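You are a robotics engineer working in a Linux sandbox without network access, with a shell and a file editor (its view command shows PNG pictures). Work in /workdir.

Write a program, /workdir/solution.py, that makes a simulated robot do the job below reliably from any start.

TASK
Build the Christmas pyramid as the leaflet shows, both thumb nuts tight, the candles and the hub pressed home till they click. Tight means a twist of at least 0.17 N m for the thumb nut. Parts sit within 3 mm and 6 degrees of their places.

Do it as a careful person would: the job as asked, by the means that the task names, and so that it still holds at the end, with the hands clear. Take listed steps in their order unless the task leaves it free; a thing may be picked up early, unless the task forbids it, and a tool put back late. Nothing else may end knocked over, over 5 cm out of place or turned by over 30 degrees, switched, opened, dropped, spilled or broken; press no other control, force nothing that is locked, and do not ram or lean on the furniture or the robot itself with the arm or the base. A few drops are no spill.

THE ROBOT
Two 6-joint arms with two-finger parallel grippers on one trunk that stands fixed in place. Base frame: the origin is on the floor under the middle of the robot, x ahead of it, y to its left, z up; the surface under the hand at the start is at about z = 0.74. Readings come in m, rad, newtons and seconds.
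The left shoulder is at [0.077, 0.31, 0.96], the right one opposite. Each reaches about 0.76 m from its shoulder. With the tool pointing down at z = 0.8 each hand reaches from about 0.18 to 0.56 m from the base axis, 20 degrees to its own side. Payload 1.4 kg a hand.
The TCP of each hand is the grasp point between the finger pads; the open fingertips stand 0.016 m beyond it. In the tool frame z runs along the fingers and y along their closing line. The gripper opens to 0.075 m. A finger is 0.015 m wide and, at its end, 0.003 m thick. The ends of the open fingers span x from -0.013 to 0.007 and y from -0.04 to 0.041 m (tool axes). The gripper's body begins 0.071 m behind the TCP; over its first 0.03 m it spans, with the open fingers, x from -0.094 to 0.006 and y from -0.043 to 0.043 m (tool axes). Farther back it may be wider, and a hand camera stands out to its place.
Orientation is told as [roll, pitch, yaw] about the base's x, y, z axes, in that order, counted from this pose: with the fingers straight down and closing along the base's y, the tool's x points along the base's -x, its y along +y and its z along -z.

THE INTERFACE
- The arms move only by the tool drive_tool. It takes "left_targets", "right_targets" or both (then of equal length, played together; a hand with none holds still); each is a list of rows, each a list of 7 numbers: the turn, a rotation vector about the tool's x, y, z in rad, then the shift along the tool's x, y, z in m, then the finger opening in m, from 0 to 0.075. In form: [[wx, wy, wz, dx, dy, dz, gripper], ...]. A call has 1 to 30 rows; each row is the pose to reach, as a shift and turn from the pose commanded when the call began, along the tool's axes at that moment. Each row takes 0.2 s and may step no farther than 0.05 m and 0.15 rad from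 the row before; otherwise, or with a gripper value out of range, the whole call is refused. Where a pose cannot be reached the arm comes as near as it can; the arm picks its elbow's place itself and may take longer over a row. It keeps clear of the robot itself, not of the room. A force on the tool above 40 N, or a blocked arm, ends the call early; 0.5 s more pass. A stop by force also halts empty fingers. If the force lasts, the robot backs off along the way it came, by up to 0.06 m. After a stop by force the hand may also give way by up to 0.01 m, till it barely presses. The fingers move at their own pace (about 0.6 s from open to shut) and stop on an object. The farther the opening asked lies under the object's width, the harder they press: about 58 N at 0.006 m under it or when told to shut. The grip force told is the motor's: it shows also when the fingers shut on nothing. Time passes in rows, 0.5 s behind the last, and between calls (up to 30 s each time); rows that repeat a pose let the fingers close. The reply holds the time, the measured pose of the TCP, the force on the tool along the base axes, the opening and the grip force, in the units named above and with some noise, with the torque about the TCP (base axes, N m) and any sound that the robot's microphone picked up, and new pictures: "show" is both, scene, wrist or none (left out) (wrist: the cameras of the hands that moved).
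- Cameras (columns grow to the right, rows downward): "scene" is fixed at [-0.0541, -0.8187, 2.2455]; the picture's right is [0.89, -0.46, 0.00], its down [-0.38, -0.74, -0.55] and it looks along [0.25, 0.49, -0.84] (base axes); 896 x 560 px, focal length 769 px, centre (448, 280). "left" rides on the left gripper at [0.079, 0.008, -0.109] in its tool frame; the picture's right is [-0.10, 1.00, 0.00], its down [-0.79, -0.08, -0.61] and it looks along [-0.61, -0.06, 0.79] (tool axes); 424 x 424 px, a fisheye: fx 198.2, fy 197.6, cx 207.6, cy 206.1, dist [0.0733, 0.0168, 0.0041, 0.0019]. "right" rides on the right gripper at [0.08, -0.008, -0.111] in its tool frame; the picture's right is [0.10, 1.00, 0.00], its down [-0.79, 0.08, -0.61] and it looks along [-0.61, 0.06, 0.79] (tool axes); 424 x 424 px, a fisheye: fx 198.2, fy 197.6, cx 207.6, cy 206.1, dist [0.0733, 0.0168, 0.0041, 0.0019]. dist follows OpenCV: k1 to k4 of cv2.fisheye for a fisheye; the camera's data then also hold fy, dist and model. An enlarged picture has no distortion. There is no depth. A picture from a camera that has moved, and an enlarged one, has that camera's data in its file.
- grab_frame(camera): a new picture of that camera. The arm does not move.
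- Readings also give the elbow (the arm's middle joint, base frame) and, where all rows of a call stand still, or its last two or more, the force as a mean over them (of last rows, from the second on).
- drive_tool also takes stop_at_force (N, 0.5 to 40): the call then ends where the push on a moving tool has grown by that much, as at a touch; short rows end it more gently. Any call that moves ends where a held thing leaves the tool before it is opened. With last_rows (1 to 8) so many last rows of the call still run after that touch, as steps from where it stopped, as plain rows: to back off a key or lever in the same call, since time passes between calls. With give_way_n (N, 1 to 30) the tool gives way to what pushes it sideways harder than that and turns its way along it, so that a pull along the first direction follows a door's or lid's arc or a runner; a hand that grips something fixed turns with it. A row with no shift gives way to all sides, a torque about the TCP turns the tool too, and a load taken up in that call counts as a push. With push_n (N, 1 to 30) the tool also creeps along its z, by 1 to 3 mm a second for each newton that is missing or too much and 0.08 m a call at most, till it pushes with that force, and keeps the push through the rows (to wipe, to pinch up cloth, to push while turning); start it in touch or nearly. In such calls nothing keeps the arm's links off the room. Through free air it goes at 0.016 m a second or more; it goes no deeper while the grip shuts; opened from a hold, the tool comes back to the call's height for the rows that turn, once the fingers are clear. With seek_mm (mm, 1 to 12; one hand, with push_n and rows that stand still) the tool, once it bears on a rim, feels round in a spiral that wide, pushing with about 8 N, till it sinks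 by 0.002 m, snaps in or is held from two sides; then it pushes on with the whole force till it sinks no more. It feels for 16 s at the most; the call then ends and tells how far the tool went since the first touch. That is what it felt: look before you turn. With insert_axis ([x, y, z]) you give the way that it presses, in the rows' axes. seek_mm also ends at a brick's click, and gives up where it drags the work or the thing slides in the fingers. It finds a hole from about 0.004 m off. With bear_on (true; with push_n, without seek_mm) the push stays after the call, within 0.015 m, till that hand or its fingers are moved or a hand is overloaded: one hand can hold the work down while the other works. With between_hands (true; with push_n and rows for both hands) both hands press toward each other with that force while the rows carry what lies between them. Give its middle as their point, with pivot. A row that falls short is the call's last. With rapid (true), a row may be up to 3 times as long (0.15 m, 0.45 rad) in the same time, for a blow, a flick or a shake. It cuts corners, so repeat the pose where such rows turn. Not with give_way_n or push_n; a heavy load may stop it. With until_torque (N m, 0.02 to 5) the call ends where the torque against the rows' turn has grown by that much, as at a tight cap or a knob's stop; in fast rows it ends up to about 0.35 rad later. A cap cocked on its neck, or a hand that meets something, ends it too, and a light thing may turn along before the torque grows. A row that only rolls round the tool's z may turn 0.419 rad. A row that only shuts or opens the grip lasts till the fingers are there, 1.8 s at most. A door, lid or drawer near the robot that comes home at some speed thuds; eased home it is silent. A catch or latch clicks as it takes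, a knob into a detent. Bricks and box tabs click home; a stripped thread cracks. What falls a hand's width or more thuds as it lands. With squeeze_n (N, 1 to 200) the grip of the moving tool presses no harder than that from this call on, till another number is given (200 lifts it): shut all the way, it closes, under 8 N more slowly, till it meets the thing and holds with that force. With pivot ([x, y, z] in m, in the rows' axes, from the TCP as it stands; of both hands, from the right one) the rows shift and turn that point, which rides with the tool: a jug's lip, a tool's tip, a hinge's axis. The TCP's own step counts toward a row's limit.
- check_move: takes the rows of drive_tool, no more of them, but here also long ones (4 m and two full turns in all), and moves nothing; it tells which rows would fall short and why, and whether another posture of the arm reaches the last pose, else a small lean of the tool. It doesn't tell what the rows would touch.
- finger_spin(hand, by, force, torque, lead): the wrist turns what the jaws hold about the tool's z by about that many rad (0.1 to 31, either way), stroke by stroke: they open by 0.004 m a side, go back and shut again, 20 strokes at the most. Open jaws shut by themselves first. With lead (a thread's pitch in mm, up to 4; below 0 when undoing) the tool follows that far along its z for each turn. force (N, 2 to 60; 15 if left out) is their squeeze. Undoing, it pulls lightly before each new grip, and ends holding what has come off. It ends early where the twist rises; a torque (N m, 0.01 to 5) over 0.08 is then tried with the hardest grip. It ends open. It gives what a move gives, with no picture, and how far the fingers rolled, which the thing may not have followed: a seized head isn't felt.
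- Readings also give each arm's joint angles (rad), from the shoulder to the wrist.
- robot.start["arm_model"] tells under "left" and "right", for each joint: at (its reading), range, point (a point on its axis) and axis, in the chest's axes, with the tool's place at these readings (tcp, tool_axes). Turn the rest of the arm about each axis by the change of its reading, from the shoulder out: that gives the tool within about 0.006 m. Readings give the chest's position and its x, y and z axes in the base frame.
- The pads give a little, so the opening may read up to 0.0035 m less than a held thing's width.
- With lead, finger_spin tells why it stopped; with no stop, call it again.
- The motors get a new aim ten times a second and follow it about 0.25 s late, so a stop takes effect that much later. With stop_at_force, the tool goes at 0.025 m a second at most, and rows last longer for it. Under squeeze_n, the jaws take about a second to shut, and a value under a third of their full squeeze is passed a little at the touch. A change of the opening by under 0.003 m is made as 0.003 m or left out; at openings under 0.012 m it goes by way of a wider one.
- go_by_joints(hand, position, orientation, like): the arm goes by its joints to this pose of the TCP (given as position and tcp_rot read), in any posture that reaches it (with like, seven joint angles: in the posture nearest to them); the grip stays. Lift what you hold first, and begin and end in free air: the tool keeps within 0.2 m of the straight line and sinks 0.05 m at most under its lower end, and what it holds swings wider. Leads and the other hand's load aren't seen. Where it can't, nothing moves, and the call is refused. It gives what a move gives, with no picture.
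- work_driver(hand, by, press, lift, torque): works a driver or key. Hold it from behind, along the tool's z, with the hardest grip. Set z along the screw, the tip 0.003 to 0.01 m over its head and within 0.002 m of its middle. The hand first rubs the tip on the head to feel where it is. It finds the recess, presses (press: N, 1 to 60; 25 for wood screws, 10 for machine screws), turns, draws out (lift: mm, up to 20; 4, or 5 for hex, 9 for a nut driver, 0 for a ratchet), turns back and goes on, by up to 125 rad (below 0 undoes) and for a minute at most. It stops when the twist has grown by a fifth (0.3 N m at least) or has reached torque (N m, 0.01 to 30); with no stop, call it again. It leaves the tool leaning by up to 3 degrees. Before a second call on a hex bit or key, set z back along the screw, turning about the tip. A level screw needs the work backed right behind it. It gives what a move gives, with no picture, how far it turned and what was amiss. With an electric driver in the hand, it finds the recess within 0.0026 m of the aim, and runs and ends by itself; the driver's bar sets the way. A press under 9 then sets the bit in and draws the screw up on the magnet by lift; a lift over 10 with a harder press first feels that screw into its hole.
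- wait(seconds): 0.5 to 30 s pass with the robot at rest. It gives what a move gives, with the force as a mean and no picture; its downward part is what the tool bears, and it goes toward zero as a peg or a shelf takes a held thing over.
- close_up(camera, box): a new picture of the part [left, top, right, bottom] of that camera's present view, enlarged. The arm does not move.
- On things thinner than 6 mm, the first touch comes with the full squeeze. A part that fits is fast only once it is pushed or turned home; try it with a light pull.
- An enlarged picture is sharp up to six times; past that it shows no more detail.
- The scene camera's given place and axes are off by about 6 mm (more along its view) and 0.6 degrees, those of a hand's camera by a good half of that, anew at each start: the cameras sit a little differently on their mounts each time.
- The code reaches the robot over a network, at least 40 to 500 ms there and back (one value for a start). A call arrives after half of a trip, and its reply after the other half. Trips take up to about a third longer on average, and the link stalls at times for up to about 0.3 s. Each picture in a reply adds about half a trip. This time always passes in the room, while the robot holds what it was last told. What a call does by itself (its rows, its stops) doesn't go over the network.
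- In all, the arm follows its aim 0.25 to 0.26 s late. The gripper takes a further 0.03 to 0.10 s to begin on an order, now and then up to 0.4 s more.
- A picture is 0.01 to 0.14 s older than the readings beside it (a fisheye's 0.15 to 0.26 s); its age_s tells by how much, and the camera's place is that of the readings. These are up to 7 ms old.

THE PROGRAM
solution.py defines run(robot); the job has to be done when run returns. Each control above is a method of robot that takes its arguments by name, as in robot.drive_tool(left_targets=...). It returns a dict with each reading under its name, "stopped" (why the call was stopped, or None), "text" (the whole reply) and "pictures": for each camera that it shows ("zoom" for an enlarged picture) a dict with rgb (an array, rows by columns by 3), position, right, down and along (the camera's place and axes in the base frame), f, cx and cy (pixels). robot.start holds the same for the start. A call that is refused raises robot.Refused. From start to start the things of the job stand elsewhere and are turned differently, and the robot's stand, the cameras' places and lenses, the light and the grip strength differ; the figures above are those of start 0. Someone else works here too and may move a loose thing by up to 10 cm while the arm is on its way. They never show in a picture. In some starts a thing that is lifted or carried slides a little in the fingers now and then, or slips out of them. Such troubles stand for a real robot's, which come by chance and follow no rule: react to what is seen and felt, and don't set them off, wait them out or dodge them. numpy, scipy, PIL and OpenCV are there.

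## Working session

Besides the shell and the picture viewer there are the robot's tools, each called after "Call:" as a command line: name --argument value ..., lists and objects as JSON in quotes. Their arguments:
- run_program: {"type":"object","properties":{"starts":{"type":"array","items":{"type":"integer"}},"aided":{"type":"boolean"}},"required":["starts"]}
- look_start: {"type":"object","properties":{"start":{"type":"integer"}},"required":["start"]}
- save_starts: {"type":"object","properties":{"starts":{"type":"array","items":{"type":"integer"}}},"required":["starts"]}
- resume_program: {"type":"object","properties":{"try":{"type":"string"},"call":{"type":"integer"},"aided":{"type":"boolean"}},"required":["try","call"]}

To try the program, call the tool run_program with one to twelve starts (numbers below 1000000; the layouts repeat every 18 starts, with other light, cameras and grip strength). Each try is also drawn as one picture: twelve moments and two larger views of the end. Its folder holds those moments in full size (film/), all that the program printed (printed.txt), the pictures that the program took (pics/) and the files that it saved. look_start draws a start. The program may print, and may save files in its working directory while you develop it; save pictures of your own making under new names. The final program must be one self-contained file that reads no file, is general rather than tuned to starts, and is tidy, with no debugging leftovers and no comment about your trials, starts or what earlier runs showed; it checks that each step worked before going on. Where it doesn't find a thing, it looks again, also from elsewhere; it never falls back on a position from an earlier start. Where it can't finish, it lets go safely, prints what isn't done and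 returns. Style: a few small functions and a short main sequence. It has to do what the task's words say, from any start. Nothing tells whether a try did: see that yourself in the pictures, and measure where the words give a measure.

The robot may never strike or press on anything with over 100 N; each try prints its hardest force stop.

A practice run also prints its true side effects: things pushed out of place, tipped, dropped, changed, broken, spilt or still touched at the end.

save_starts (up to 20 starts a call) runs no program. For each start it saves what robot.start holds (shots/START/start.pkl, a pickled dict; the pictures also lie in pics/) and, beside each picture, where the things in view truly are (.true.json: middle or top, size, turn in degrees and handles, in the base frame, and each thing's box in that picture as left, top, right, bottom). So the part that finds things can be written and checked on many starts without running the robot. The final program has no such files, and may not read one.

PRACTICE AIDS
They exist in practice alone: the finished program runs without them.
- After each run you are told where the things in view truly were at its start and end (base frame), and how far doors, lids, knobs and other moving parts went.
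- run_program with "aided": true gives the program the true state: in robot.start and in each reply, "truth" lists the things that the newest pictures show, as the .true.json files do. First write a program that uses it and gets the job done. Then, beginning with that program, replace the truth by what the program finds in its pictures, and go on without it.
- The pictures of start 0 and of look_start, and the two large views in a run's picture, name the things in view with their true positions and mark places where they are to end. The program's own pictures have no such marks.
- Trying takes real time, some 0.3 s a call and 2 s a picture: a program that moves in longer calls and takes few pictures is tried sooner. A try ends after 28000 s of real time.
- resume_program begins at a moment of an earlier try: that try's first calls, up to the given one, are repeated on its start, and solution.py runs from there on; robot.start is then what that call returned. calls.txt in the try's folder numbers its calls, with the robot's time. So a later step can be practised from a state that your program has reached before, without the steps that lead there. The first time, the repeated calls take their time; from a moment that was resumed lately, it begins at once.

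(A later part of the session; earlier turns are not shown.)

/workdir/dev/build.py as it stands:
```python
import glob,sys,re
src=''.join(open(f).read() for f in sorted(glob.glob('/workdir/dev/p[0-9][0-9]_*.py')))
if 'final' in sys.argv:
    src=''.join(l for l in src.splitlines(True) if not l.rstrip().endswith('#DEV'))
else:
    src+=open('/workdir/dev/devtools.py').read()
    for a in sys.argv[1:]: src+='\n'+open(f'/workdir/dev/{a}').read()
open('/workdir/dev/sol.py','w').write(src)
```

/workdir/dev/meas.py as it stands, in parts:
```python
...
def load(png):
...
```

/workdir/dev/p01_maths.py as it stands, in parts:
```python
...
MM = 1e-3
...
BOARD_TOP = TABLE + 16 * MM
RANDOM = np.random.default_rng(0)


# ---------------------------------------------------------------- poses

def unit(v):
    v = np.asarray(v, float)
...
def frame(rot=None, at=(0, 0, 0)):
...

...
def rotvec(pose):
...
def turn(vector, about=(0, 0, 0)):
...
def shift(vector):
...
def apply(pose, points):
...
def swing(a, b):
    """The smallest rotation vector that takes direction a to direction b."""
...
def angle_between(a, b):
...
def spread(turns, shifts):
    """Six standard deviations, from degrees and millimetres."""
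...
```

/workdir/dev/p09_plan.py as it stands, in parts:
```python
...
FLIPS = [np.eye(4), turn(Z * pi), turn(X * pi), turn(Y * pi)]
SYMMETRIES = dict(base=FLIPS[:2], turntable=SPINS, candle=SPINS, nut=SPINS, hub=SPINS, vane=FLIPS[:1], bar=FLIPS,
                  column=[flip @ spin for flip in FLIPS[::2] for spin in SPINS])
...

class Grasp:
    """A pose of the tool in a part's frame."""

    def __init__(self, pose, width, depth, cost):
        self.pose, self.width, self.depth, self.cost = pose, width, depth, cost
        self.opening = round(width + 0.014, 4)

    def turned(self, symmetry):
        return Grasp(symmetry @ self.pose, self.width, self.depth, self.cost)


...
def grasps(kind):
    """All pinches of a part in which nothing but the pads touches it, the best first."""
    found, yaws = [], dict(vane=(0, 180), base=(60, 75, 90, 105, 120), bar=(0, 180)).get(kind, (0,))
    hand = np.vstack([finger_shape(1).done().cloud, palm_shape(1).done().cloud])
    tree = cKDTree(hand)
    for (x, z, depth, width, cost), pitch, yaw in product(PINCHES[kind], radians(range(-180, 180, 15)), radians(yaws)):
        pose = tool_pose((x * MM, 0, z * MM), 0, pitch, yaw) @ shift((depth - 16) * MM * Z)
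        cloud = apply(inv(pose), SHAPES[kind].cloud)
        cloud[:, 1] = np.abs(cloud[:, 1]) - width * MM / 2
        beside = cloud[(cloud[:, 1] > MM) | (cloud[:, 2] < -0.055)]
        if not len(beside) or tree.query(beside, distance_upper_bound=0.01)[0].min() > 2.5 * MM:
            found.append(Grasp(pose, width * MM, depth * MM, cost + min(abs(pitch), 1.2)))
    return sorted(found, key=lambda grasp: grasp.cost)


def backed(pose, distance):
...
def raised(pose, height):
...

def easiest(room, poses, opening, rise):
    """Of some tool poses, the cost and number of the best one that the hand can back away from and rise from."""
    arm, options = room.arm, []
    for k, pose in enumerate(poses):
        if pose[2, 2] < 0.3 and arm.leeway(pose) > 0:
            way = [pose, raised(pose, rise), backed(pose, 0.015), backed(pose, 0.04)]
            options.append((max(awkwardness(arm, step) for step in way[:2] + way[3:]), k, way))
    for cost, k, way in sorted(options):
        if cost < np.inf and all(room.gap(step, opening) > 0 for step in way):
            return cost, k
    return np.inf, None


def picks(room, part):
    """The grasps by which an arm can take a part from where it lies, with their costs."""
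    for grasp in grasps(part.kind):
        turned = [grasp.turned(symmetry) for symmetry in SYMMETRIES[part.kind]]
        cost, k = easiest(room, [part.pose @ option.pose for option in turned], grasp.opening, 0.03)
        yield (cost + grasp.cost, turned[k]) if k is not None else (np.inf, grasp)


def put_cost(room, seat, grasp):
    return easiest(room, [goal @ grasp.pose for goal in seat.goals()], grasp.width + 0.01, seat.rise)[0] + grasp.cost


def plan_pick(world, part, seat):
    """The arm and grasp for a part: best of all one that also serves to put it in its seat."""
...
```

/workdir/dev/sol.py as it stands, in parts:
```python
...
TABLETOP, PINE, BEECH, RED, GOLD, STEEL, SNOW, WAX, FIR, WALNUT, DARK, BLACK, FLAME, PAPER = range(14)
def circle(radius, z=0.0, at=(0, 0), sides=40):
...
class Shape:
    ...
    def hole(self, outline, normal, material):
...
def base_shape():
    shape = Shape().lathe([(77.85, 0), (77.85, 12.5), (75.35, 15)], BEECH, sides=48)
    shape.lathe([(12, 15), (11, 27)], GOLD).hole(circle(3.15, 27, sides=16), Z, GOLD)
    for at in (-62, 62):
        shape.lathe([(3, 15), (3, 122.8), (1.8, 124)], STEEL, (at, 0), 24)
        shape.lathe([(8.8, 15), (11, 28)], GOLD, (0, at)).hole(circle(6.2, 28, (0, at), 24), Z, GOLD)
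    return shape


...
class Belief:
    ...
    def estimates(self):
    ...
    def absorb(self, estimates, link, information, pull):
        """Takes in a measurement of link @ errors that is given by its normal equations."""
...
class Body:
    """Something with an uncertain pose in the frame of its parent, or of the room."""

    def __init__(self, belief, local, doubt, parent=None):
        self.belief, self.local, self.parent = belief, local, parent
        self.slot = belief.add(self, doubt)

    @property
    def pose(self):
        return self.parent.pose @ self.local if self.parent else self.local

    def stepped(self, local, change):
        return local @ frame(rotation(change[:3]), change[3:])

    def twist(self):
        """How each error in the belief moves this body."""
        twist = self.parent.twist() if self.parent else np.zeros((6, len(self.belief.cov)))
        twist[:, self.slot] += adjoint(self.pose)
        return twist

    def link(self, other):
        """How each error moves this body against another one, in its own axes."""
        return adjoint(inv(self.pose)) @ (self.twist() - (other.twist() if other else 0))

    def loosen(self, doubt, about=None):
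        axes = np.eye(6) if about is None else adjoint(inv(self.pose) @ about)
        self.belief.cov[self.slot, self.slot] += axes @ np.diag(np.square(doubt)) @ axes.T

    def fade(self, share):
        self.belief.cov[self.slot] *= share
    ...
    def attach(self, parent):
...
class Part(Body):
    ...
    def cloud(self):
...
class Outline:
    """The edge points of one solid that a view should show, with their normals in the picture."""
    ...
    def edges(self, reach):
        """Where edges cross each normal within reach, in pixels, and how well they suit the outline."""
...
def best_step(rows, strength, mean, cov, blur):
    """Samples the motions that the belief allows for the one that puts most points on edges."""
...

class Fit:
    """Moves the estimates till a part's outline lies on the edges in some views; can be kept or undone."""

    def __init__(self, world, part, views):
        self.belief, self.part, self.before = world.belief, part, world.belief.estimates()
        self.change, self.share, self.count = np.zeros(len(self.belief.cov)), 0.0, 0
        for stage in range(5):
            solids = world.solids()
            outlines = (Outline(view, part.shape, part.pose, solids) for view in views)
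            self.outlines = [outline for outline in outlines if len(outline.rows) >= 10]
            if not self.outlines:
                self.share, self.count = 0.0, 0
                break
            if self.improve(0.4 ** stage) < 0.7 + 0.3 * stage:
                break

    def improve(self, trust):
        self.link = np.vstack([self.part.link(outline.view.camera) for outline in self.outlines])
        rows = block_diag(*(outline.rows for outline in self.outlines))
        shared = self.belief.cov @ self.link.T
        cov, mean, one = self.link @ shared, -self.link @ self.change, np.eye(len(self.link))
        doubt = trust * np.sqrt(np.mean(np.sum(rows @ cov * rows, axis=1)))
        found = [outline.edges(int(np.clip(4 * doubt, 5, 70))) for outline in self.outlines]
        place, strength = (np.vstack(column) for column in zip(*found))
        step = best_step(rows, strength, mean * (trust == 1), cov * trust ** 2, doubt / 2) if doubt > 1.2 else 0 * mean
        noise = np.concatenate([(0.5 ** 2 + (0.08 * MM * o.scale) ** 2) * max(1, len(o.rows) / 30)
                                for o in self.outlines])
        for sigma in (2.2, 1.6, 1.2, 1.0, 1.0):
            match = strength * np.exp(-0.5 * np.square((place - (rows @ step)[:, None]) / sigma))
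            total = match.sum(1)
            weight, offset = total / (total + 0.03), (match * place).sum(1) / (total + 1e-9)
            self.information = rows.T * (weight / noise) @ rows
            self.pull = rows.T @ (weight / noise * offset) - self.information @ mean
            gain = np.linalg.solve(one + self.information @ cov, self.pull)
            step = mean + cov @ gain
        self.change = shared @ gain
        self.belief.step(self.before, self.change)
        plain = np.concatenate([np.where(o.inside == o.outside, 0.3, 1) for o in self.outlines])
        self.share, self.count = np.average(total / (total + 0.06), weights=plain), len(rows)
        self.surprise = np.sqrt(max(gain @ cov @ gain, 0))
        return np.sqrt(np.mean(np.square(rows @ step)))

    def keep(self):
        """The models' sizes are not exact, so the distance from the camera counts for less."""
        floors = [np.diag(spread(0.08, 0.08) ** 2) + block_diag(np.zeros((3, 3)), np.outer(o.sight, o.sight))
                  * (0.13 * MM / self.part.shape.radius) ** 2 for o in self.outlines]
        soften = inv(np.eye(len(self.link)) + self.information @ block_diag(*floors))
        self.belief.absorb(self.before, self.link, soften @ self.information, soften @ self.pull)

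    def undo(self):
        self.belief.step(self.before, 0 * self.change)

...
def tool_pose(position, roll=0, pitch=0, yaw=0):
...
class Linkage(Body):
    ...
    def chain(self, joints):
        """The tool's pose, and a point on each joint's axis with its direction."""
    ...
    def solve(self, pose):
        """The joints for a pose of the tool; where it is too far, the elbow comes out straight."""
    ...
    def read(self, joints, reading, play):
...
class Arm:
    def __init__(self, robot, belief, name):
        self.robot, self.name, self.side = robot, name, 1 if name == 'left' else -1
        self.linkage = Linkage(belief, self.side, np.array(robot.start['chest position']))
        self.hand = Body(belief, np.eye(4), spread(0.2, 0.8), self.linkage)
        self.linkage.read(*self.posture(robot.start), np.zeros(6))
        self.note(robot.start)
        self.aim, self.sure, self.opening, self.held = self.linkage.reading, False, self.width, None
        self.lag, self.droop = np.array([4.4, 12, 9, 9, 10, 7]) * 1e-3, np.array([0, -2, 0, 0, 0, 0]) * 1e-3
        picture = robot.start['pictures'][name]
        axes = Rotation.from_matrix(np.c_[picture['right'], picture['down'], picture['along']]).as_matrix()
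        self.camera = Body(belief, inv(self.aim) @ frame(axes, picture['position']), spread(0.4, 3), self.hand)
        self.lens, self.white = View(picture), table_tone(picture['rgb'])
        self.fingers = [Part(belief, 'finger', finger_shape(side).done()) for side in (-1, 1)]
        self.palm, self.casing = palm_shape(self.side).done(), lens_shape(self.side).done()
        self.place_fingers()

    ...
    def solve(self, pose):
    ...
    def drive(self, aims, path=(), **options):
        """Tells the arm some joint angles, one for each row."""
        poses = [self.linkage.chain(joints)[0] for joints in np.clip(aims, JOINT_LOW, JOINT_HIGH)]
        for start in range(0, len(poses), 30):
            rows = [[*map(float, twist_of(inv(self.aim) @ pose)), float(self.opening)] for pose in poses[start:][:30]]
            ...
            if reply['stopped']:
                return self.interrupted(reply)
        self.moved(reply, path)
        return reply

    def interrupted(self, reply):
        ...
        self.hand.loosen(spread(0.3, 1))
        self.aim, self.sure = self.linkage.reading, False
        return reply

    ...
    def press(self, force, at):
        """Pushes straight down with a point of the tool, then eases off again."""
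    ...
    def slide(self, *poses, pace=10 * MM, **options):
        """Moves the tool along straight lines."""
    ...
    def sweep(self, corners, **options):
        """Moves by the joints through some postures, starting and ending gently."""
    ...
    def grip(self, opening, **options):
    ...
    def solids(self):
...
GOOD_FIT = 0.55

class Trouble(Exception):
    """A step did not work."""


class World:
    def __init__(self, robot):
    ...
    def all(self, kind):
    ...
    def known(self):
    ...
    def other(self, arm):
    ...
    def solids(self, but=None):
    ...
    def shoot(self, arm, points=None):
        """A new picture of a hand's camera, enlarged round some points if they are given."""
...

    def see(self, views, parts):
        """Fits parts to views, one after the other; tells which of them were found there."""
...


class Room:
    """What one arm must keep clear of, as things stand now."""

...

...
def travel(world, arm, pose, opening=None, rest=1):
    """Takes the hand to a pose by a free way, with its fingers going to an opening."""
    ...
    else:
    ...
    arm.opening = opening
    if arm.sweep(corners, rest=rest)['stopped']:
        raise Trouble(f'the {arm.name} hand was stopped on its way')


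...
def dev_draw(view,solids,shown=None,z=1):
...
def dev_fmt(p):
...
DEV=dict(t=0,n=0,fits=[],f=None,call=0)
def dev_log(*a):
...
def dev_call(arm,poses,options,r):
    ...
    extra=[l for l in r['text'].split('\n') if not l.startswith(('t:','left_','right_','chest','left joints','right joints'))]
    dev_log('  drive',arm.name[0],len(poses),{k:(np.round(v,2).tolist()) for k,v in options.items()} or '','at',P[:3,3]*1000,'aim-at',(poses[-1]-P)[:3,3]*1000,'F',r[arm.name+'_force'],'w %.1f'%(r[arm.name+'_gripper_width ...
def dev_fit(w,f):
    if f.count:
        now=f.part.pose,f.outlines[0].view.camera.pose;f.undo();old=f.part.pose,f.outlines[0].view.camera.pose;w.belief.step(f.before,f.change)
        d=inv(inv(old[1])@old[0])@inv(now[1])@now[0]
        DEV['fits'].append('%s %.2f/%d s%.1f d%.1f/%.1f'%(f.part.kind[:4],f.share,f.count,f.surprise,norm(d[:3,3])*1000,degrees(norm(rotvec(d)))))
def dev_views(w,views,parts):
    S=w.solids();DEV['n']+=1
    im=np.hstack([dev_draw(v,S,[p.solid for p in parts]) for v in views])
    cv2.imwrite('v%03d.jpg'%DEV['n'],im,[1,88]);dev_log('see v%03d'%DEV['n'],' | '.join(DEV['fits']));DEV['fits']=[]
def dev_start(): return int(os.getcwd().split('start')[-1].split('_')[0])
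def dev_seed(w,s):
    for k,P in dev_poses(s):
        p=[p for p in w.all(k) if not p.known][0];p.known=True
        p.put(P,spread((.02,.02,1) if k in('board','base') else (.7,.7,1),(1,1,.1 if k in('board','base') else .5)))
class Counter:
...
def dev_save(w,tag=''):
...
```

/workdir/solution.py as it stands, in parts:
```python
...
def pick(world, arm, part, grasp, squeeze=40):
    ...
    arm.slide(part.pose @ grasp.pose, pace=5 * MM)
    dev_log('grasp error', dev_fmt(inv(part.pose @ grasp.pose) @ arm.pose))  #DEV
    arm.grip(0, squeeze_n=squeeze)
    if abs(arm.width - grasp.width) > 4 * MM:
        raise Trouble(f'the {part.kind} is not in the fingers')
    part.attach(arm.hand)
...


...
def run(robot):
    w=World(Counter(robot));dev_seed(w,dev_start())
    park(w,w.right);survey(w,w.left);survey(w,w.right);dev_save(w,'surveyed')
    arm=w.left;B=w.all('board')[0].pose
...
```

```bash
cd /workdir/dev; python3 - <<'E'
s=open('p09_plan.py').read()
s=s.replace('''

class Grasp:''','''CLEAR = dict(base=30, turntable=76, candle=48, column=34, bar=60, nut=34, hub=42, vane=36)


class Grasp:''').replace("def __init__(self, pose, width, depth, cost):\n        self.pose, self.width, self.depth, self.cost = pose, width, depth, cost\n        self.opening = round(width + 0.014, 4)",
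"def __init__(self, kind, pose, width, depth, cost):\n        self.kind, self.pose, self.width, self.depth, self.cost = kind, pose, width, depth, cost\n        self.clear = CLEAR[kind] * MM\n        self.wide, self.ajar = round(width + 0.014, 4), round(width + 0.009, 4)")
s=s.replace("Grasp(symmetry @","Grasp(self.kind, symmetry @").replace("Grasp(pose, width * MM","Grasp(kind, pose, width * MM")
s=s.replace("def easiest(room, poses, opening, rise):","def easiest(room, poses, grasp, opening, rise):").replace("backed(pose, 0.015), backed(pose, 0.04)]","backed(pose, 0.015), backed(pose, grasp.clear)]")
s=s.replace("for option in turned], grasp.opening, 0.03)","for option in turned], grasp, grasp.wide, 0.03)").replace("grasp.width + 0.01, seat.rise)","grasp, grasp.ajar, seat.rise)")
open('p09_plan.py','w').write(s)

s=open('p07_world.py').read()
a=s.index("    def see(self");b=s.index("class Room")
s=s[:a]+'''    def track(self, view, part):
        """Fits a part as if it had stayed, and as if it had moved; keeps the better fit if it is good."""
        fit, cov = Fit(self, part, view), self.belief.cov.copy()
        fit.undo()
        if part.unrest is not None and fit.share < 0.85 and (fit.count > 20 or not fit.count):
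            part.loosen(*part.unrest)
            loose = Fit(self, part, view)
            loose.undo()
            if loose.share > max(fit.share + 0.08, GOOD_FIT) and loose.count > max(20, 0.6 * fit.count):
                fit = loose
                DEV['fits'].append('MOVED')  #DEV
            else:
                self.belief.cov = cov
        dev_fit(self, fit)  #DEV
        if fit.share > GOOD_FIT:
            fit.keep()
        return fit.share > GOOD_FIT

    def see(self, view, parts):
        """Fits parts to a view, one after the other; tells which of them were found there."""
        found = [part for part in parts if self.track(view, part)]
        dev_views(self, view, parts, found)  #DEV
        return found


'''+s[b:]
s=s.replace("""    if arm.sweep(corners, rest=rest)['stopped']:
        raise Trouble(f'the {arm.name} hand was stopped on its way')
""","    arm.sweep(corners, rest=rest)\n")
s=s.replace('''class Trouble(Exception):
    """A step did not work."""


''','')
open('p07_world.py','w').write(s)

s=open('p01_maths.py').read()
s=s.replace("RANDOM = np.random.default_rng(0)\n",'''RANDOM = np.random.default_rng(0)


class Trouble(Exception):
    """A step did not work."""
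''')
open('p01_maths.py','w').write(s)

s=open('p06_arm.py').read()
s=s.replace("""                return self.interrupted(reply)
""","""                self.interrupted(reply)
                raise Trouble(f'the {self.name} hand was stopped: {reply["stopped"]}')
""").replace("self.aim, self.sure = self.linkage.reading, False\n        return reply","self.aim, self.sure = self.linkage.reading, False")
s=s.replace("self.aim, self.sure, self.opening, self.held = self.linkage.reading, False, self.width, None","self.aim, self.sure, self.opening = self.linkage.reading, False, self.width\n        self.held = self.grasp = None")
open('p06_arm.py','w').write(s)

s=open('p04_filter.py').read()
s=s.replace('''    @property
    def solid(self):''','''    @property
    def unrest(self):
        """How far the part may have moved unseen, and about which frame."""
        if self.kind in ('finger', 'board', 'leaflet'):
            return None
        if self.kind == 'base' and not self.parent:
            return spread((0.1, 0.1, 5), (5, 5, 0.1)), self.pose
        if self.fitted:
            return spread((2, 2, 10 if self.kind in ('turntable', 'hub') else 2), (0.7, 0.7, 2)), self.pose
        if self.parent:
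            return spread((2, 7, 2), (3, 0.7, 4)), self.parent.pose
        return spread(5, (4, 4, 2)), shift(self.middle)

    @property
    def solid(self):''')
open('p04_filter.py','w').write(s)

s=open('p05_vision.py').read()
a=s.index("class Fit:")
s=s[:a]+'''class Fit:
    """Moves the estimates till a part's outline lies on the edges in a view; can be kept or undone."""

    def __init__(self, world, part, view):
        self.belief, self.part, self.before = world.belief, part, world.belief.estimates()
        self.change = np.zeros(len(self.belief.cov))
        for stage in range(5):
            self.outline, self.share, self.count = Outline(view, part.shape, part.pose, world.solids()), 0.0, 0
            if len(self.outline.rows) < 10 or self.improve(0.4 ** stage) < 0.7 + 0.3 * stage:
                break

    def improve(self, trust):
        outline, rows = self.outline, self.outline.rows
        self.link = self.part.link(outline.view.camera)
        shared = self.belief.cov @ self.link.T
        cov, mean = self.link @ shared, -self.link @ self.change
        doubt = trust * np.sqrt(np.mean(np.sum(rows @ cov * rows, axis=1)))
        place, strength = outline.edges(int(np.clip(4 * doubt, 5, 70)))
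        step = best_step(rows, strength, mean * (trust == 1), cov * trust ** 2, doubt / 2) if doubt > 1.2 else 0 * mean
        noise = (0.5 ** 2 + (0.08 * MM * outline.scale) ** 2) * max(1, len(rows) / 30)
        for sigma in (2.2, 1.6, 1.2, 1.0, 1.0):
            match = strength * np.exp(-0.5 * np.square((place - (rows @ step)[:, None]) / sigma))
            total = match.sum(1)
            weight, offset = total / (total + 0.03), (match * place).sum(1) / (total + 1e-9)
            self.information = rows.T * (weight / noise) @ rows
            self.pull = rows.T @ (weight / noise * offset) - self.information @ mean
            gain = np.linalg.solve(np.eye(6) + self.information @ cov, self.pull)
            step = mean + cov @ gain
        self.change = shared @ gain
        self.belief.step(self.before, self.change)
        plain = np.where(outline.inside == outline.outside, 0.3, 1)
        self.share, self.count = np.average(total / (total + 0.06), weights=plain), len(rows)
        self.surprise = np.sqrt(max(gain @ cov @ gain, 0))  #DEV
        return np.sqrt(np.mean(np.square(rows @ step)))

    def keep(self):
        """The models' sizes are not exact, so the distance from the camera counts for less."""
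        depth = np.r_[0, 0, 0, self.outline.sight * 0.13 * MM / self.part.shape.radius]
        soften = inv(np.eye(6) + self.information @ (np.diag(spread(0.08, 0.08) ** 2) + np.outer(depth, depth)))
        self.belief.absorb(self.before, self.link, soften @ self.information, soften @ self.pull)

    def undo(self):
        self.belief.step(self.before, 0 * self.change)
'''
open('p05_vision.py','w').write(s)

s=open('p03_parts.py').read()
s=s.replace("[(77.85, 0), (77.85, 12.5), (75.35, 15)]","[(77.7, 0), (77.7, 13), (75.2, 16)]").replace("[(12, 15), (11, 27)], GOLD).hole(circle(3.15, 27,","[(12, 16), (11, 28)], GOLD).hole(circle(3.15, 28,").replace("[(3, 15), (3, 122.8)","[(3, 16), (3, 122.8)").replace("[(8.8, 15), (11, 28)], GOLD, (0, at)).hole(circle(6.2, 28,","[(8.8, 16), (11, 29)], GOLD, (0, at)).hole(circle(6.2, 29,")
open('p03_parts.py','w').write(s)

s=open('devtools.py').read()
a=s.index("def dev_fit");b=s.index("def dev_start")
s=s[:a]+'''def dev_fit(w,f):
    if f.count:
        cam=f.outline.view.camera
        old=f.part.pose,cam.pose;w.belief.step(f.before,f.change);now=f.part.pose,cam.pose;f.undo()
        d=inv(inv(old[1])@old[0])@inv(now[1])@now[0]
        DEV['fits'].append('%s %.2f/%d s%.1f d%.1f/%.1f'%(f.part.kind[:4],f.share,f.count,f.surprise,norm(d[:3,3])*1000,degrees(norm(rotvec(d)))))
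def dev_views(w,view,parts,found):
    S=w.solids();DEV['n']+=1
    cv2.imwrite('v%03d.jpg'%DEV['n'],dev_draw(view,S,[p.solid for p in parts]),[1,88]);dev_log('see v%03d'%DEV['n'],' | '.join(DEV['fits']));DEV['fits']=[]
    with open('views.pkl','ab') as f:
        pickle.dump(dict(n=DEV['n'],png=cv2.imencode('.png',view.rgb)[1],focal=view.focal,centre=view.centre,bend=view.bend,white=view.white,cam=view.camera.pose,
            parts=[(p.kind,p.pose,p in found) for p in w.known()],hands=[(a.side,a.pose,[g.pose for g in a.fingers]) for a in w.arms]),f)
'''+s[b:]
s=s.replace("dev_log('  drive'","DEV.get('quiet') or dev_log('  drive'")
open('devtools.py','w').write(s)
E
cat > p10_work.py <<'E'


# ---------------------------------------------------------------- picking and putting

SQUEEZE = 40


class Seat:
    """A part's place on its host. At each mouth, a point on some body, the part has to find a hole."""

    def __init__(self, kind, host, local, depth, push=0, before=()):
        self.kind, self.host, self.local, self.push, self.part = kind, host, local, push, None
        self.mouths = [*before, (host, local[:3, 3] + depth * MM * Z)]

    @property
    def pose(self):
        return self.host.pose @ self.local

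    @property
    def rise(self):
        body, point = self.mouths[0]
        return apply(body.pose, point)[2] - self.pose[2, 3] + 0.016

    def goals(self):
        return [self.pose @ symmetry for symmetry in SYMMETRIES[self.kind]]

    def offset(self, part):
        """The part's pose in the seat's frame, as near to none as its symmetry allows."""
        offsets = [inv(self.pose) @ part.pose @ symmetry for symmetry in SYMMETRIES[self.kind]]
        return max(offsets, key=np.trace)

    def holds(self, part):
        offset = self.offset(part)
        return norm(offset[:3, 3]) < 2.2 * MM and angle_between(offset[:3, 2], Z) < radians(5)


def look(world, arm, part, others=()):
    """Takes an enlarged picture of a part and of what is near it; fails if the part is not where it should be."""
    points = np.vstack([other.cloud[::7] for other in (*others, part)])
    view = world.shoot(arm, points[norm(points - part.middle, axis=1) < part.shape.radius + 0.06])
    if part not in world.see(view, [*others, part]):
        raise Trouble(f'the {part.kind} is not seen where it should be')


def look_at_work(world, arm, part):
    look(world, arm, part, [other for other in world.parts if other.fitted and other is not part])


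def settle_in_pads(part, grasp):
    """Where a part comes to lie in the tool's frame when the pads close on it."""
    pinch = apply(part.local @ grasp.pose, (0.016 - grasp.depth) * Z)
    if part.kind in ('vane', 'bar'):
        straighten = swing((part.local @ grasp.pose)[:3, 1], Y)
    else:
        straighten = swing(part.local[:3, 2], part.local[:3, 2] * (1, 0, 1))
    part.local = shift(-pinch[1] * Y) @ turn(straighten, pinch) @ part.local
    part.loosen(spread((1, 1, 1.5), (0.5, 0.3, 0.5)), part.parent.pose @ shift(pinch))


def close_on(world, arm, part, grasp):
    """Brings the open fingers round a part, by sight, and shuts them."""
    travel(world, arm, backed(part.pose @ grasp.pose, grasp.clear), grasp.wide)
    for distance in (0.014, 0):
        look(world, arm, part)
        arm.slide(backed(part.pose @ grasp.pose, distance), pace=7 * MM)
    dev_log('grasp error', dev_fmt(inv(part.pose @ grasp.pose) @ arm.pose))  #DEV
    arm.grasp = grasp
    arm.grip(0, squeeze_n=SQUEEZE)
    if abs(arm.width - grasp.width + MM) > 3.5 * MM:
        raise Trouble(f'the {part.kind} is not in the fingers')
    part.attach(arm.hand)
    settle_in_pads(part, grasp)
    arm.held, part.fitted = part, False


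def pick(world, arm, part, grasp):
    close_on(world, arm, part, grasp)
    arm.slide(raised(arm.pose, 0.03), pace=7 * MM)
    look(world, arm, part)
    dev_log('in hand', dev_fmt(part.local @ grasp.pose))  #DEV


def let_go(arm, parent=None):
    """Opens the fingers and backs the hand away."""
    if arm.held:
        arm.held.attach(parent)
    arm.held = None
    arm.grip(arm.grasp.ajar)
    arm.slide(backed(arm.pose, arm.grasp.clear), pace=8 * MM)


def find_mouth(world, arm, seat, symmetry, mouth):
    """Lowers the held part lightly on a hole, aiming anew by sight, till it goes in."""
    part, (body, point) = arm.held, mouth

    def over(height):
        return frame((seat.pose @ symmetry)[:3, :3], apply(body.pose, point) + stray + height * MM * Z) @ inv(part.local)

    for attempt in range(12):
        stray = np.r_[RANDOM.standard_normal(2), 0] * min(0.25 * max(attempt - 1, 0), 1.2) * MM
        arm.slide(over(5), pace=5 * MM, free=False)
        look_at_work(world, arm, part)
        dev_log('hover', (part.pose[:3, 3] - apply(body.pose, point)) * 1000, dev_fmt(seat.offset(part)))  #DEV
        arm.slide(over(2.5), over(-7), pace=2.5 * MM, free=False)
        dev_log('PECK', part.kind, attempt, (part.pose[:3, 3] - apply(body.pose, point)) * 1000)  #DEV
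        if part.pose[2, 3] < apply(body.pose, point)[2] - 4 * MM:
            return
    raise Trouble(f'the {part.kind} does not go in')


def bring_over(world, arm, seat):
    """Carries the held part over its seat; tells which of the like poses it is to take there."""
    part, symmetries = arm.held, SYMMETRIES[seat.kind]
    k = easiest(Room(world, arm), [goal @ inv(part.local) for goal in seat.goals()], arm.grasp, arm.grasp.ajar,
                seat.rise)[1]
    if k is None:
        raise Trouble(f'the {part.kind} cannot be put in its place as it is held')
    travel(world, arm, raised(seat.pose @ symmetries[k] @ inv(part.local), seat.rise))
    look_at_work(world, arm, part)
    return symmetries[k]


def put(world, arm, seat):
    part, symmetry = arm.held, bring_over(world, arm, seat)
    for mouth in seat.mouths:
        find_mouth(world, arm, seat, symmetry, mouth)
    for height in (0.012, -0.002):
        if seat.offset(part)[2, 3] > height + 2 * MM:
            arm.slide(raised(seat.pose @ symmetry @ inv(part.local), height), pace=6 * MM, free=False)
            look_at_work(world, arm, part)
            dev_log('lowered', dev_fmt(seat.offset(part)))  #DEV
    for force in (seat.push, 1.4 * seat.push) if seat.push else ():
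        if 'snap' in arm.press(force, part.pose[:3, 3])['text']:
            break
    let_go(arm, seat.host)
    part.fitted = True
    part.loosen(spread(1, (0.5, 0.5, 1)))
    look_at_work(world, arm, part)
    dev_log('LEFT', part.kind, dev_fmt(seat.offset(part)))  #DEV
    seat.part = part
E
cat > x4.py <<'E'
SURVEY=[((.36,.25,.99),0,-20,0),((.33,.25,.98),0,0,-60),((.38,.08,.99),0,-25,-35),((.50,.22,.98),15,-30,-20),((.36,.3,.98),-10,-5,45)]
def survey(w,arm):
    s=arm.side
    for k,(p,r,pi_,y) in enumerate(SURVEY):
        travel(w,arm,tool_pose(np.array(p)*(1,s,1),radians(r*s),radians(pi_),radians(y*s)),.075 if k==0 else .02)
        w.see(w.shoot(arm),w.known()[:3]+arm.fingers+w.known()[3:])
        if k<2: w.see(w.shoot(arm,np.vstack([apply(f.pose,[[0,0,.016],[0,0,-.02]]) for f in arm.fingers])),arm.fingers)
    park(w,arm)
def park(w,arm): travel(w,arm,tool_pose((.26,.42*arm.side,.99),0,0,radians(30*arm.side)))
def make_seats(w):
    base,tt=w.base,w.all('turntable')[0];at=lambda *p: shift(np.array(p)*MM)
    return [Seat('turntable',base,at(0,0,18),10),*[Seat('candle',base,at(0,y,19),10,22) for y in(62,-62)],
      *[Seat('column',base,at(x,0,59),108) for x in(62,-62)],Seat('bar',base,at(0,0,107),22,before=[(tt,139*MM*Z)])]
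def run(robot):
    w=World(Counter(robot));dev_seed(w,dev_start());w.base.fitted=True
    park(w,w.right);survey(w,w.left);survey(w,w.right);dev_save(w,'surveyed')
    for seat in make_seats(w):
        part=[p for p in w.all(seat.kind) if not p.fitted][0]
        arm,g=plan_pick(w,part,seat)
        pick(w,arm,part,g);put(w,arm,seat);dev_save(w,'done '+seat.kind)
    park(w,arm);dev_save(w,'parked')
E
export PYTHONPATH=$PYTHONPATH:/workdir/dev; python3 build.py x4.py && cp sol.py ../solution.py; cat > /tmp/t.py <<'E'
from sol import *
class R: pass
for s in(10,3):
    r=R();r.start=pickle.load(open(f'/workdir/shots/{s}/start.pkl','rb'))
    w=World(r);dev_seed(w,s)
    for arm in w.arms:
        q=arm.linkage.solve(tool_pose((.26,.42*arm.side,.99),0,0,radians(30*arm.side)));arm.linkage.read(q,arm.linkage.chain(q)[0],np.zeros(6))
    for seat in make_seats(w):
        part=[p for p in w.all(seat.kind) if not p.fitted][0]
        t=time.time();arm,g=plan_pick(w,part,seat);print(part.kind,len(grasps(part.kind)),arm.name,g.cost,dev_fmt(g.pose),put_cost(Room(w,arm),seat,g),time.time()-t)
        part.put(seat.local,spread(1,1),seat.host);part.fitted=True
E
cd /tmp; python3 /tmp/t.py
```

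```text
turntable 32 left 0.0 (0.0 0.0 84.0 mm | 68.9 166.3 0.0 deg) 0.15567281194624977 0.7677948474884033
candle 72 left 0.0 (0.0 0.0 43.0 mm | 127.3 -127.3 -0.0 deg) 0.043806811202192285 1.7028164863586426
candle 72 left 0.0 (0.0 0.0 43.0 mm | 155.9 -90.0 0.0 deg) 0.10344607177228167 2.284954309463501
column 40 left 0.2617993877991494 (-0.3 -1.2 40.8 mm | -102.0 132.9 13.4 deg) 0.6992587901744832 2.220735549926758
column 40 left 0.0 (0.0 0.0 41.0 mm | 46.6 173.9 0.0 deg) 0.25975618822784197 1.7782018184661865
bar 172 left 0.0 (0.0 0.0 13.5 mm | 180.0 -0.0 0.0 deg) 0.5772028717605573 2.517810106277466
turntable 32 left 0.2617993877991494 (-0.3 -0.4 83.9 mm | -83.3 144.3 11.0 deg) 0.28127033344748964 0.6211502552032471
candle 72 left 0.0 (0.0 0.0 43.0 mm | 127.3 -127.3 -0.0 deg) 0.18103734555493906 1.743079423904419
candle 72 left 0.0 (0.0 0.0 43.0 mm | 155.9 -90.0 0.0 deg) 0.07459283481774813 1.936622142791748
column 40 left 0.5235987755982988 (-0.6 -2.4 40.3 mm | -93.9 122.4 25.2 deg) 0.5736642200206422 1.9433135986328125
column 40 left 0.2617993877991494 (-0.3 -1.2 40.8 mm | -102.0 132.9 13.4 deg) 0.26493976861922186 1.5700557231903076
bar 172 left 0.2617993877991494 (-3.5 0.0 13.0 mm | 0.0 165.0 0.0 deg) 0.39696076210545106 2.3729190826416016
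```

Call:
run_program --starts '[10,3]'

```text
start 10: the program crashed; ended at 234 s after 135 calls; force stops 0; side effects: none; picture: runs/014_start10/film.png
truly, at the start (base frame, m): pyramid base middle [0.403, 0.032, 0.802], turned -3.0 degrees; turntable middle [0.531, 0.304, 0.813], turned -92.0 degrees; column middle [0.49, 0.2, 0.789], turned -92.0 degrees; column middle [0.556, 0.199, 0.789], turned -92.0 degrees; cross bar middle [0.332, 0.231, 0.761], turned -108.0 degrees; vane middle [0.355, -0.153, 0.762], turned -90.0 degrees; vane middle [0.364, -0.275, 0.762], turned -89.0 degrees; vane middle [0.43, -0.171, 0.762], turned -89.0 degrees; vane middle [0.432, -0.273, 0.762], turned -89.0 degrees; vane middle [0.497, -0.169, 0.762], turned -89.0 degrees; vane middle [0.5, -0.271, 0.762], turned -89.0 degrees; thumb nut middle [0.587, -0.117, 0.768], turned -67.0 degrees; battery candle middle [0.421, 0.302, 0.776], turned -92.0 degrees; thumb nut middle [0.596, -0.17, 0.768], turned -53.0 degrees; battery candle middle [0.419, 0.222, 0.776], turned -92.0 degrees; vane hub middle [0.574, -0.313, 0.781], turned -144.0 degrees
truly, at the end (base frame, m): pyramid base middle [0.402, 0.033, 0.802], turned -3.0 degrees; turntable middle [0.402, 0.033, 0.825], turned -108.0 degrees; column middle [0.465, 0.029, 0.799], turned -102.0 degrees; column middle [0.341, 0.036, 0.799], turned -114.0 degrees; cross bar middle [0.408, 0.288, 0.761], turned -98.0 degrees; vane middle [0.355, -0.153, 0.762], turned -90.0 degrees; vane middle [0.364, -0.275, 0.762], turned -89.0 degrees; vane middle [0.43, -0.171, 0.762], turned -89.0 degrees; vane middle [0.432, -0.273, 0.762], turned -89.0 degrees; vane middle [0.497, -0.169, 0.762],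 turned -89.0 degrees; vane middle [0.5, -0.271, 0.762], turned -89.0 degrees; thumb nut middle [0.587, -0.117, 0.768], turned -67.0 degrees; battery candle middle [0.405, 0.095, 0.791], turned -93.0 degrees; thumb nut middle [0.596, -0.17, 0.768], turned -53.0 degrees; battery candle middle [0.399, -0.029, 0.791], turned 146.0 degrees; vane hub middle [0.574, -0.313, 0.781], turned -144.0 degrees
Traceback (most recent call last):
  File "solution.py", line 1308, in run
    pick(w,arm,part,g);put(w,arm,seat);dev_save(w,'done '+seat.kind)
    ~~~~^^^^^^^^^^^^^^
  File "solution.py", line 1140, in pick
    close_on(world, arm, part, grasp)
    ~~~~~~~~^^^^^^^^^^^^^^^^^^^^^^^^^
  File "solution.py", line 1127, in close_on
    look(world, arm, part)
    ~~~~^^^^^^^^^^^^^^^^^^
  File "solution.py", line 1105, in look
    raise Trouble(f'the {part.kind} is not seen where it should be')
<run_path>.Trouble: the bar is not seen where it should be

start 3: the program ran to its end; ended at 256 s after 151 calls; force stops 0; side effects: none; picture: runs/014_start3/film.png
truly, at the start (base frame, m): pyramid base middle [0.418, 0.012, 0.802], turned -91.0 degrees; turntable middle [0.535, 0.305, 0.813], turned -90.0 degrees; column middle [0.497, 0.2, 0.789], turned -90.0 degrees; column middle [0.563, 0.2, 0.789], turned -90.0 degrees; cross bar middle [0.331, 0.363, 0.761], turned -76.0 degrees; vane middle [0.338, -0.137, 0.762], turned -112.0 degrees; vane middle [0.334, -0.273, 0.762], turned -96.0 degrees; vane middle [0.412, -0.178, 0.762], turned -96.0 degrees; vane middle [0.402, -0.28, 0.762], turned -96.0 degrees; vane middle [0.48, -0.185, 0.762], turned -96.0 degrees; vane middle [0.47, -0.287, 0.762], turned -96.0 degrees; thumb nut middle [0.541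, -0.148, 0.768], turned -141.0 degrees; battery candle middle [0.425, 0.3, 0.776], turned -90.0 degrees; thumb nut middle [0.586, -0.209, 0.768], turned -104.0 degrees; battery candle middle [0.425, 0.22, 0.776], turned -90.0 degrees; vane hub middle [0.573, -0.314, 0.781], turned -110.0 degrees
truly, at the end (base frame, m): pyramid base middle [0.416, 0.012, 0.802], turned -90.0 degrees; turntable middle [0.416, 0.012, 0.825], turned -120.0 degrees; column middle [0.415, -0.05, 0.799], turned -98.0 degrees; column middle [0.416, 0.074, 0.799], turned -97.0 degrees; cross bar middle [0.416, 0.012, 0.847], turned -90.0 degrees; vane middle [0.338, -0.137, 0.762], turned -112.0 degrees; vane middle [0.334, -0.273, 0.762], turned -96.0 degrees; vane middle [0.412, -0.178, 0.762], turned -96.0 degrees; vane middle [0.402, -0.28, 0.762], turned -96.0 degrees; vane middle [0.48, -0.185, 0.762], turned -96.0 degrees; vane middle [0.47, -0.287, 0.762], turned -96.0 degrees; thumb nut middle [0.541, -0.148, 0.768], turned -141.0 degrees; battery candle middle [0.478, 0.011, 0.791], turned -16.0 degrees; thumb nut middle [0.586, -0.209, 0.768], turned -104.0 degrees; battery candle middle [0.354, 0.012, 0.791], turned 143.0 degrees; vane hub middle [0.573, -0.314, 0.781], turned -110.0 degrees
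```

```bash
cd /workdir; for s in 10 3; do echo == $s; grep -E "PECK|LEFT|hover|grasp error|in hand|snap|heard|MOVED|SAVED|lowered" runs/014_start$s/dev.log | cut -c1-150 | sed 's/see v\([0-9]*\).*MOVED | \([^|]*\).*/v\1 MOVED \2/' | grep -v SAVED; done; grep SAVED runs/014_start3/dev.log
```

```text
== 10
61 grasp error (0.2 1.1 -1.8 mm | -0.2 -0.1 -0.2 deg)
65 in hand (-0.8 -0.1 0.6 mm | -0.1 0.0 0.3 deg)
75 hover [-1.78  1.9   1.83] (-1.9 1.8 11.8 mm | 0.3 0.4 0.1 deg)
77 PECK turntable 0 [-0.71  0.68 -8.62]
78 lowered (-0.3 0.3 0.7 mm | 0.2 0.1 -0.0 deg)
83 LEFT turntable (-0.2 0.3 1.1 mm | -0.4 0.1 -0.0 deg)
95 grasp error (-0.2 0.8 -1.1 mm | -0.0 -0.1 -0.2 deg)
98 in hand (0.9 0.1 0.4 mm | 0.3 -1.7 0.3 deg)
104 hover [-1.48  0.75  4.91] (-1.5 0.7 14.9 mm | -0.1 -0.1 -0.1 deg)
107 PECK candle 0 [ 1.71 -0.84  1.34]
108 hover [-0.34  0.22  4.78] (-0.4 0.2 14.8 mm | 0.0 0.0 -0.1 deg)
110 PECK candle 1 [-0.56 -0.03 -6.2 ]
112 lowered (-0.5 0.1 3.0 mm | -0.0 -0.2 -0.1 deg)
115   drive l 13  at [406.5  88.2 802.1] aim-at [ 1.83 -0.34  1.46] F [-3.3, 2.0, -1.0] w 10.6 35.0  heard: snap
118 LEFT candle (-1.5 0.2 2.3 mm | 0.0 -0.1 -0.1 deg)
128 grasp error (1.6 1.7 1.2 mm | -0.3 0.2 0.1 deg)
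131 in hand (-1.4 0.0 -2.0 mm | 0.4 -1.7 -0.3 deg)
141 hover [ 0.03 -0.79  4.63] (0.1 -0.8 14.6 mm | 0.2 -0.1 -0.0 deg)
144 PECK candle 0 [-0.97 -0.58 -6.82]
145 lowered (-0.3 0.2 1.9 mm | 0.0 0.1 0.1 deg)
149   drive l 13  at [396.3 -34.8 802.5] aim-at [ 2.18 -0.12  1.82] F [-2.5, 4.4, -0.1] w 10.8 34.1  heard: snap
152 LEFT candle (-0.4 0.1 1.3 mm | -1.2 0.4 0.4 deg)
164 grasp error (-0.7 0.4 -1.7 mm | -0.0 0.0 0.0 deg)
168 in hand (-0.1 -0.1 1.7 mm | 0.4 0.0 -0.3 deg)
173 hover [ 0.21 -0.06  3.58] (0.2 -0.0 111.6 mm | 0.2 0.2 -0.2 deg)
175 PECK column 0 [-0.59 -0.21 -1.22]
177 hover [-0.3  -0.49  5.69] (-0.3 -0.5 113.7 mm | -0.1 0.1 -0.0 deg)
179 PECK column 1 [-0.05  0.12 -7.87]
183 lowered (-0.3 -0.3 11.8 mm | -0.1 -0.1 -0.4 deg)
185 lowered (0.7 -0.4 -0.2 mm | 0.1 0.0 -0.2 deg)
189 LEFT column (1.1 -0.5 -0.6 mm | 0.3 0.4 -0.2 deg)
199 grasp error (-0.2 0.9 -1.4 mm | -0.1 -0.0 -0.1 deg)
202 in hand (0.2 -0.1 2.6 mm | 0.7 -0.9 -0.2 deg)
209 hover [0.39 0.59 4.31] (0.4 0.6 112.3 mm | 0.3 -0.1 -0.2 deg)
212 PECK column 0 [-0.6  -0.03 -5.75]
216 lowered (-0.1 0.4 12.2 mm | 0.1 -0.1 -0.2 deg)
218 lowered (-0.1 0.4 0.5 mm | 0.1 -0.1 0.1 deg)
222 LEFT column (0.3 0.4 -0.2 mm | -0.1 0.1 -0.0 deg)
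== 3
19 see v006 boar 0.93/65 s1.6 d1.9/0.2 | boar 0.88/21 s1.9 d2.7/0.3 | base 0.75/147 s1.9 d0.8/0.1 | fing 0.75/54 s2.1 d0.5/0.1 | fing 0.77/49 s2.1 d0.
34 see v010 boar 0.90/98 s3.2 d7.0/0.7 | base 0.77/93 s3.3 d2.7/0.4 | fing 0.87/50 s2.8 d0.7/0.3 | fing 0.88/52 s1.7 d0.4/0.2 | hub 0.77/102 s3.2 d1.7
59 grasp error (-3.2 -0.4 -3.6 mm | -0.1 -0.8 -0.2 deg)
62 in hand (3.1 -0.0 2.8 mm | -0.1 0.8 0.0 deg)
74 hover [-1.37  1.77  2.3 ] (-1.7 -1.4 12.3 mm | -0.2 0.3 -0.1 deg)
77 PECK turntable 0 [-0.32  0.33 -7.55]
78 lowered (-0.3 -0.3 0.4 mm | 0.0 -0.1 0.2 deg)
82 LEFT turntable (-0.3 -0.2 0.5 mm | 0.2 -0.2 0.4 deg)
92 grasp error (-0.3 0.5 -0.7 mm | 0.2 -0.2 0.1 deg)
95 in hand (-0.2 0.1 -1.0 mm | 0.6 -1.6 -0.1 deg)
103 hover [ 1.84 -1.51  8.33] (1.5 1.9 18.3 mm | 0.5 -0.3 -0.0 deg)
106 PECK candle 0 [-1.15 -0.05 -5.91]
107 lowered (0.5 0.1 2.4 mm | 0.2 -0.2 -0.4 deg)
111   drive l 15  at [478.5  13.3 801.6] aim-at [0.91 0.54 1.25] F [3.0, -2.1, 0.5] w 10.6 38.8  heard: snap
115 LEFT candle (0.8 -0.3 1.5 mm | 0.3 0.2 -0.5 deg)
124 grasp error (0.7 0.9 0.6 mm | -0.2 0.2 -0.1 deg)
128 in hand (-0.2 -0.0 -1.6 mm | 0.4 -2.1 -2.4 deg)
138 hover [0.72 0.7  5.91] (-0.7 0.7 15.9 mm | 0.1 0.1 0.4 deg)
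141 PECK candle 0 [-0.23  0.33 -6.74]
142 lowered (-0.5 0.1 2.6 mm | -0.1 0.2 -0.5 deg)
146   drive l 13  at [358.2  17.8 801.7] aim-at [ 0.29 -1.02  1.81] F [-0.4, 1.3, 0.4] w 10.6 35.2  heard: snap
150 LEFT candle (-1.0 0.0 2.1 mm | -0.1 -0.4 -0.4 deg)
162 grasp error (1.5 1.1 0.8 mm | -0.1 0.4 -0.2 deg)
164 in hand (-1.3 -0.1 -0.8 mm | 0.3 -0.8 -0.3 deg)
170 hover [-0.31 -0.19  4.5 ] (0.2 -0.3 112.5 mm | -0.2 0.2 0.0 deg)
172 PECK column 0 [ 0.07 -0.49 -4.24]
177 lowered (1.5 2.3 16.2 mm | 0.5 -0.6 -0.3 deg)
179 lowered (1.3 2.0 3.7 mm | 0.6 -0.7 -0.0 deg)
182 v043 MOVED colu 0.85/7
182 LEFT column (1.2 2.1 -1.2 mm | -0.1 -0.0 -0.5 deg)
193 grasp error (-0.8 0.8 0.6 mm | 0.1 -0.1 -0.0 deg)
196 in hand (2.2 -0.0 0.0 mm | 0.6 -0.1 -0.0 deg)
201 hover [ 0.89 -0.3   6.18] (0.3 0.9 114.2 mm | 0.2 0.0 0.3 deg)
204 PECK column 0 [-0.81 -0.07 -5.4 ]
208 lowered (0.5 0.1 11.3 mm | 0.1 -0.1 -0.8 deg)
210 see v050 base 0.64/125 s2.1 d0.6/0.2 | turn 0.72/144 s0.6 d0.1/0.0 | colu 0.83/87 s1.3 d0.3/0.6 | cand 0.64/12 s2.4 d0.4/0.2 | cand 0.81/83 s1.7 d
210 lowered (1.3 2.4 -2.8 mm | -2.6 1.9 -0.3 deg)
214 LEFT column (0.9 1.9 -3.1 mm | -1.2 0.8 -1.9 deg)
226 grasp error (0.0 0.1 0.1 mm | 0.3 -0.0 -0.3 deg)
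229 in hand (0.1 -0.1 0.1 mm | -0.4 -0.5 0.2 deg)
236 hover [0.02 0.17 3.55] (-0.7 -0.4 54.0 mm | 0.4 0.3 -0.2 deg)
239 PECK bar 0 [-0.6   0.37 -8.99]
240 hover [0.14 0.81 4.97] (-0.8 0.1 27.0 mm | 0.0 0.1 -0.1 deg)
243 PECK bar 0 [ 0.25 -0.21 -7.08]
244 lowered (-0.3 0.3 13.3 mm | -0.0 0.1 -0.0 deg)
246 lowered (-0.0 0.6 0.1 mm | 0.0 -0.2 0.3 deg)
250 LEFT bar (-0.3 -0.1 -0.1 mm | 0.2 0.2 0.2 deg)
49 SAVED call 29 surveyed
82 SAVED call 48 done turntable
115 SAVED call 67 done candle
150 SAVED call 87 done candle
182 SAVED call 107 done column
214 SAVED call 127 done column
250 SAVED call 150 done bar
256 SAVED call 151 parked
```

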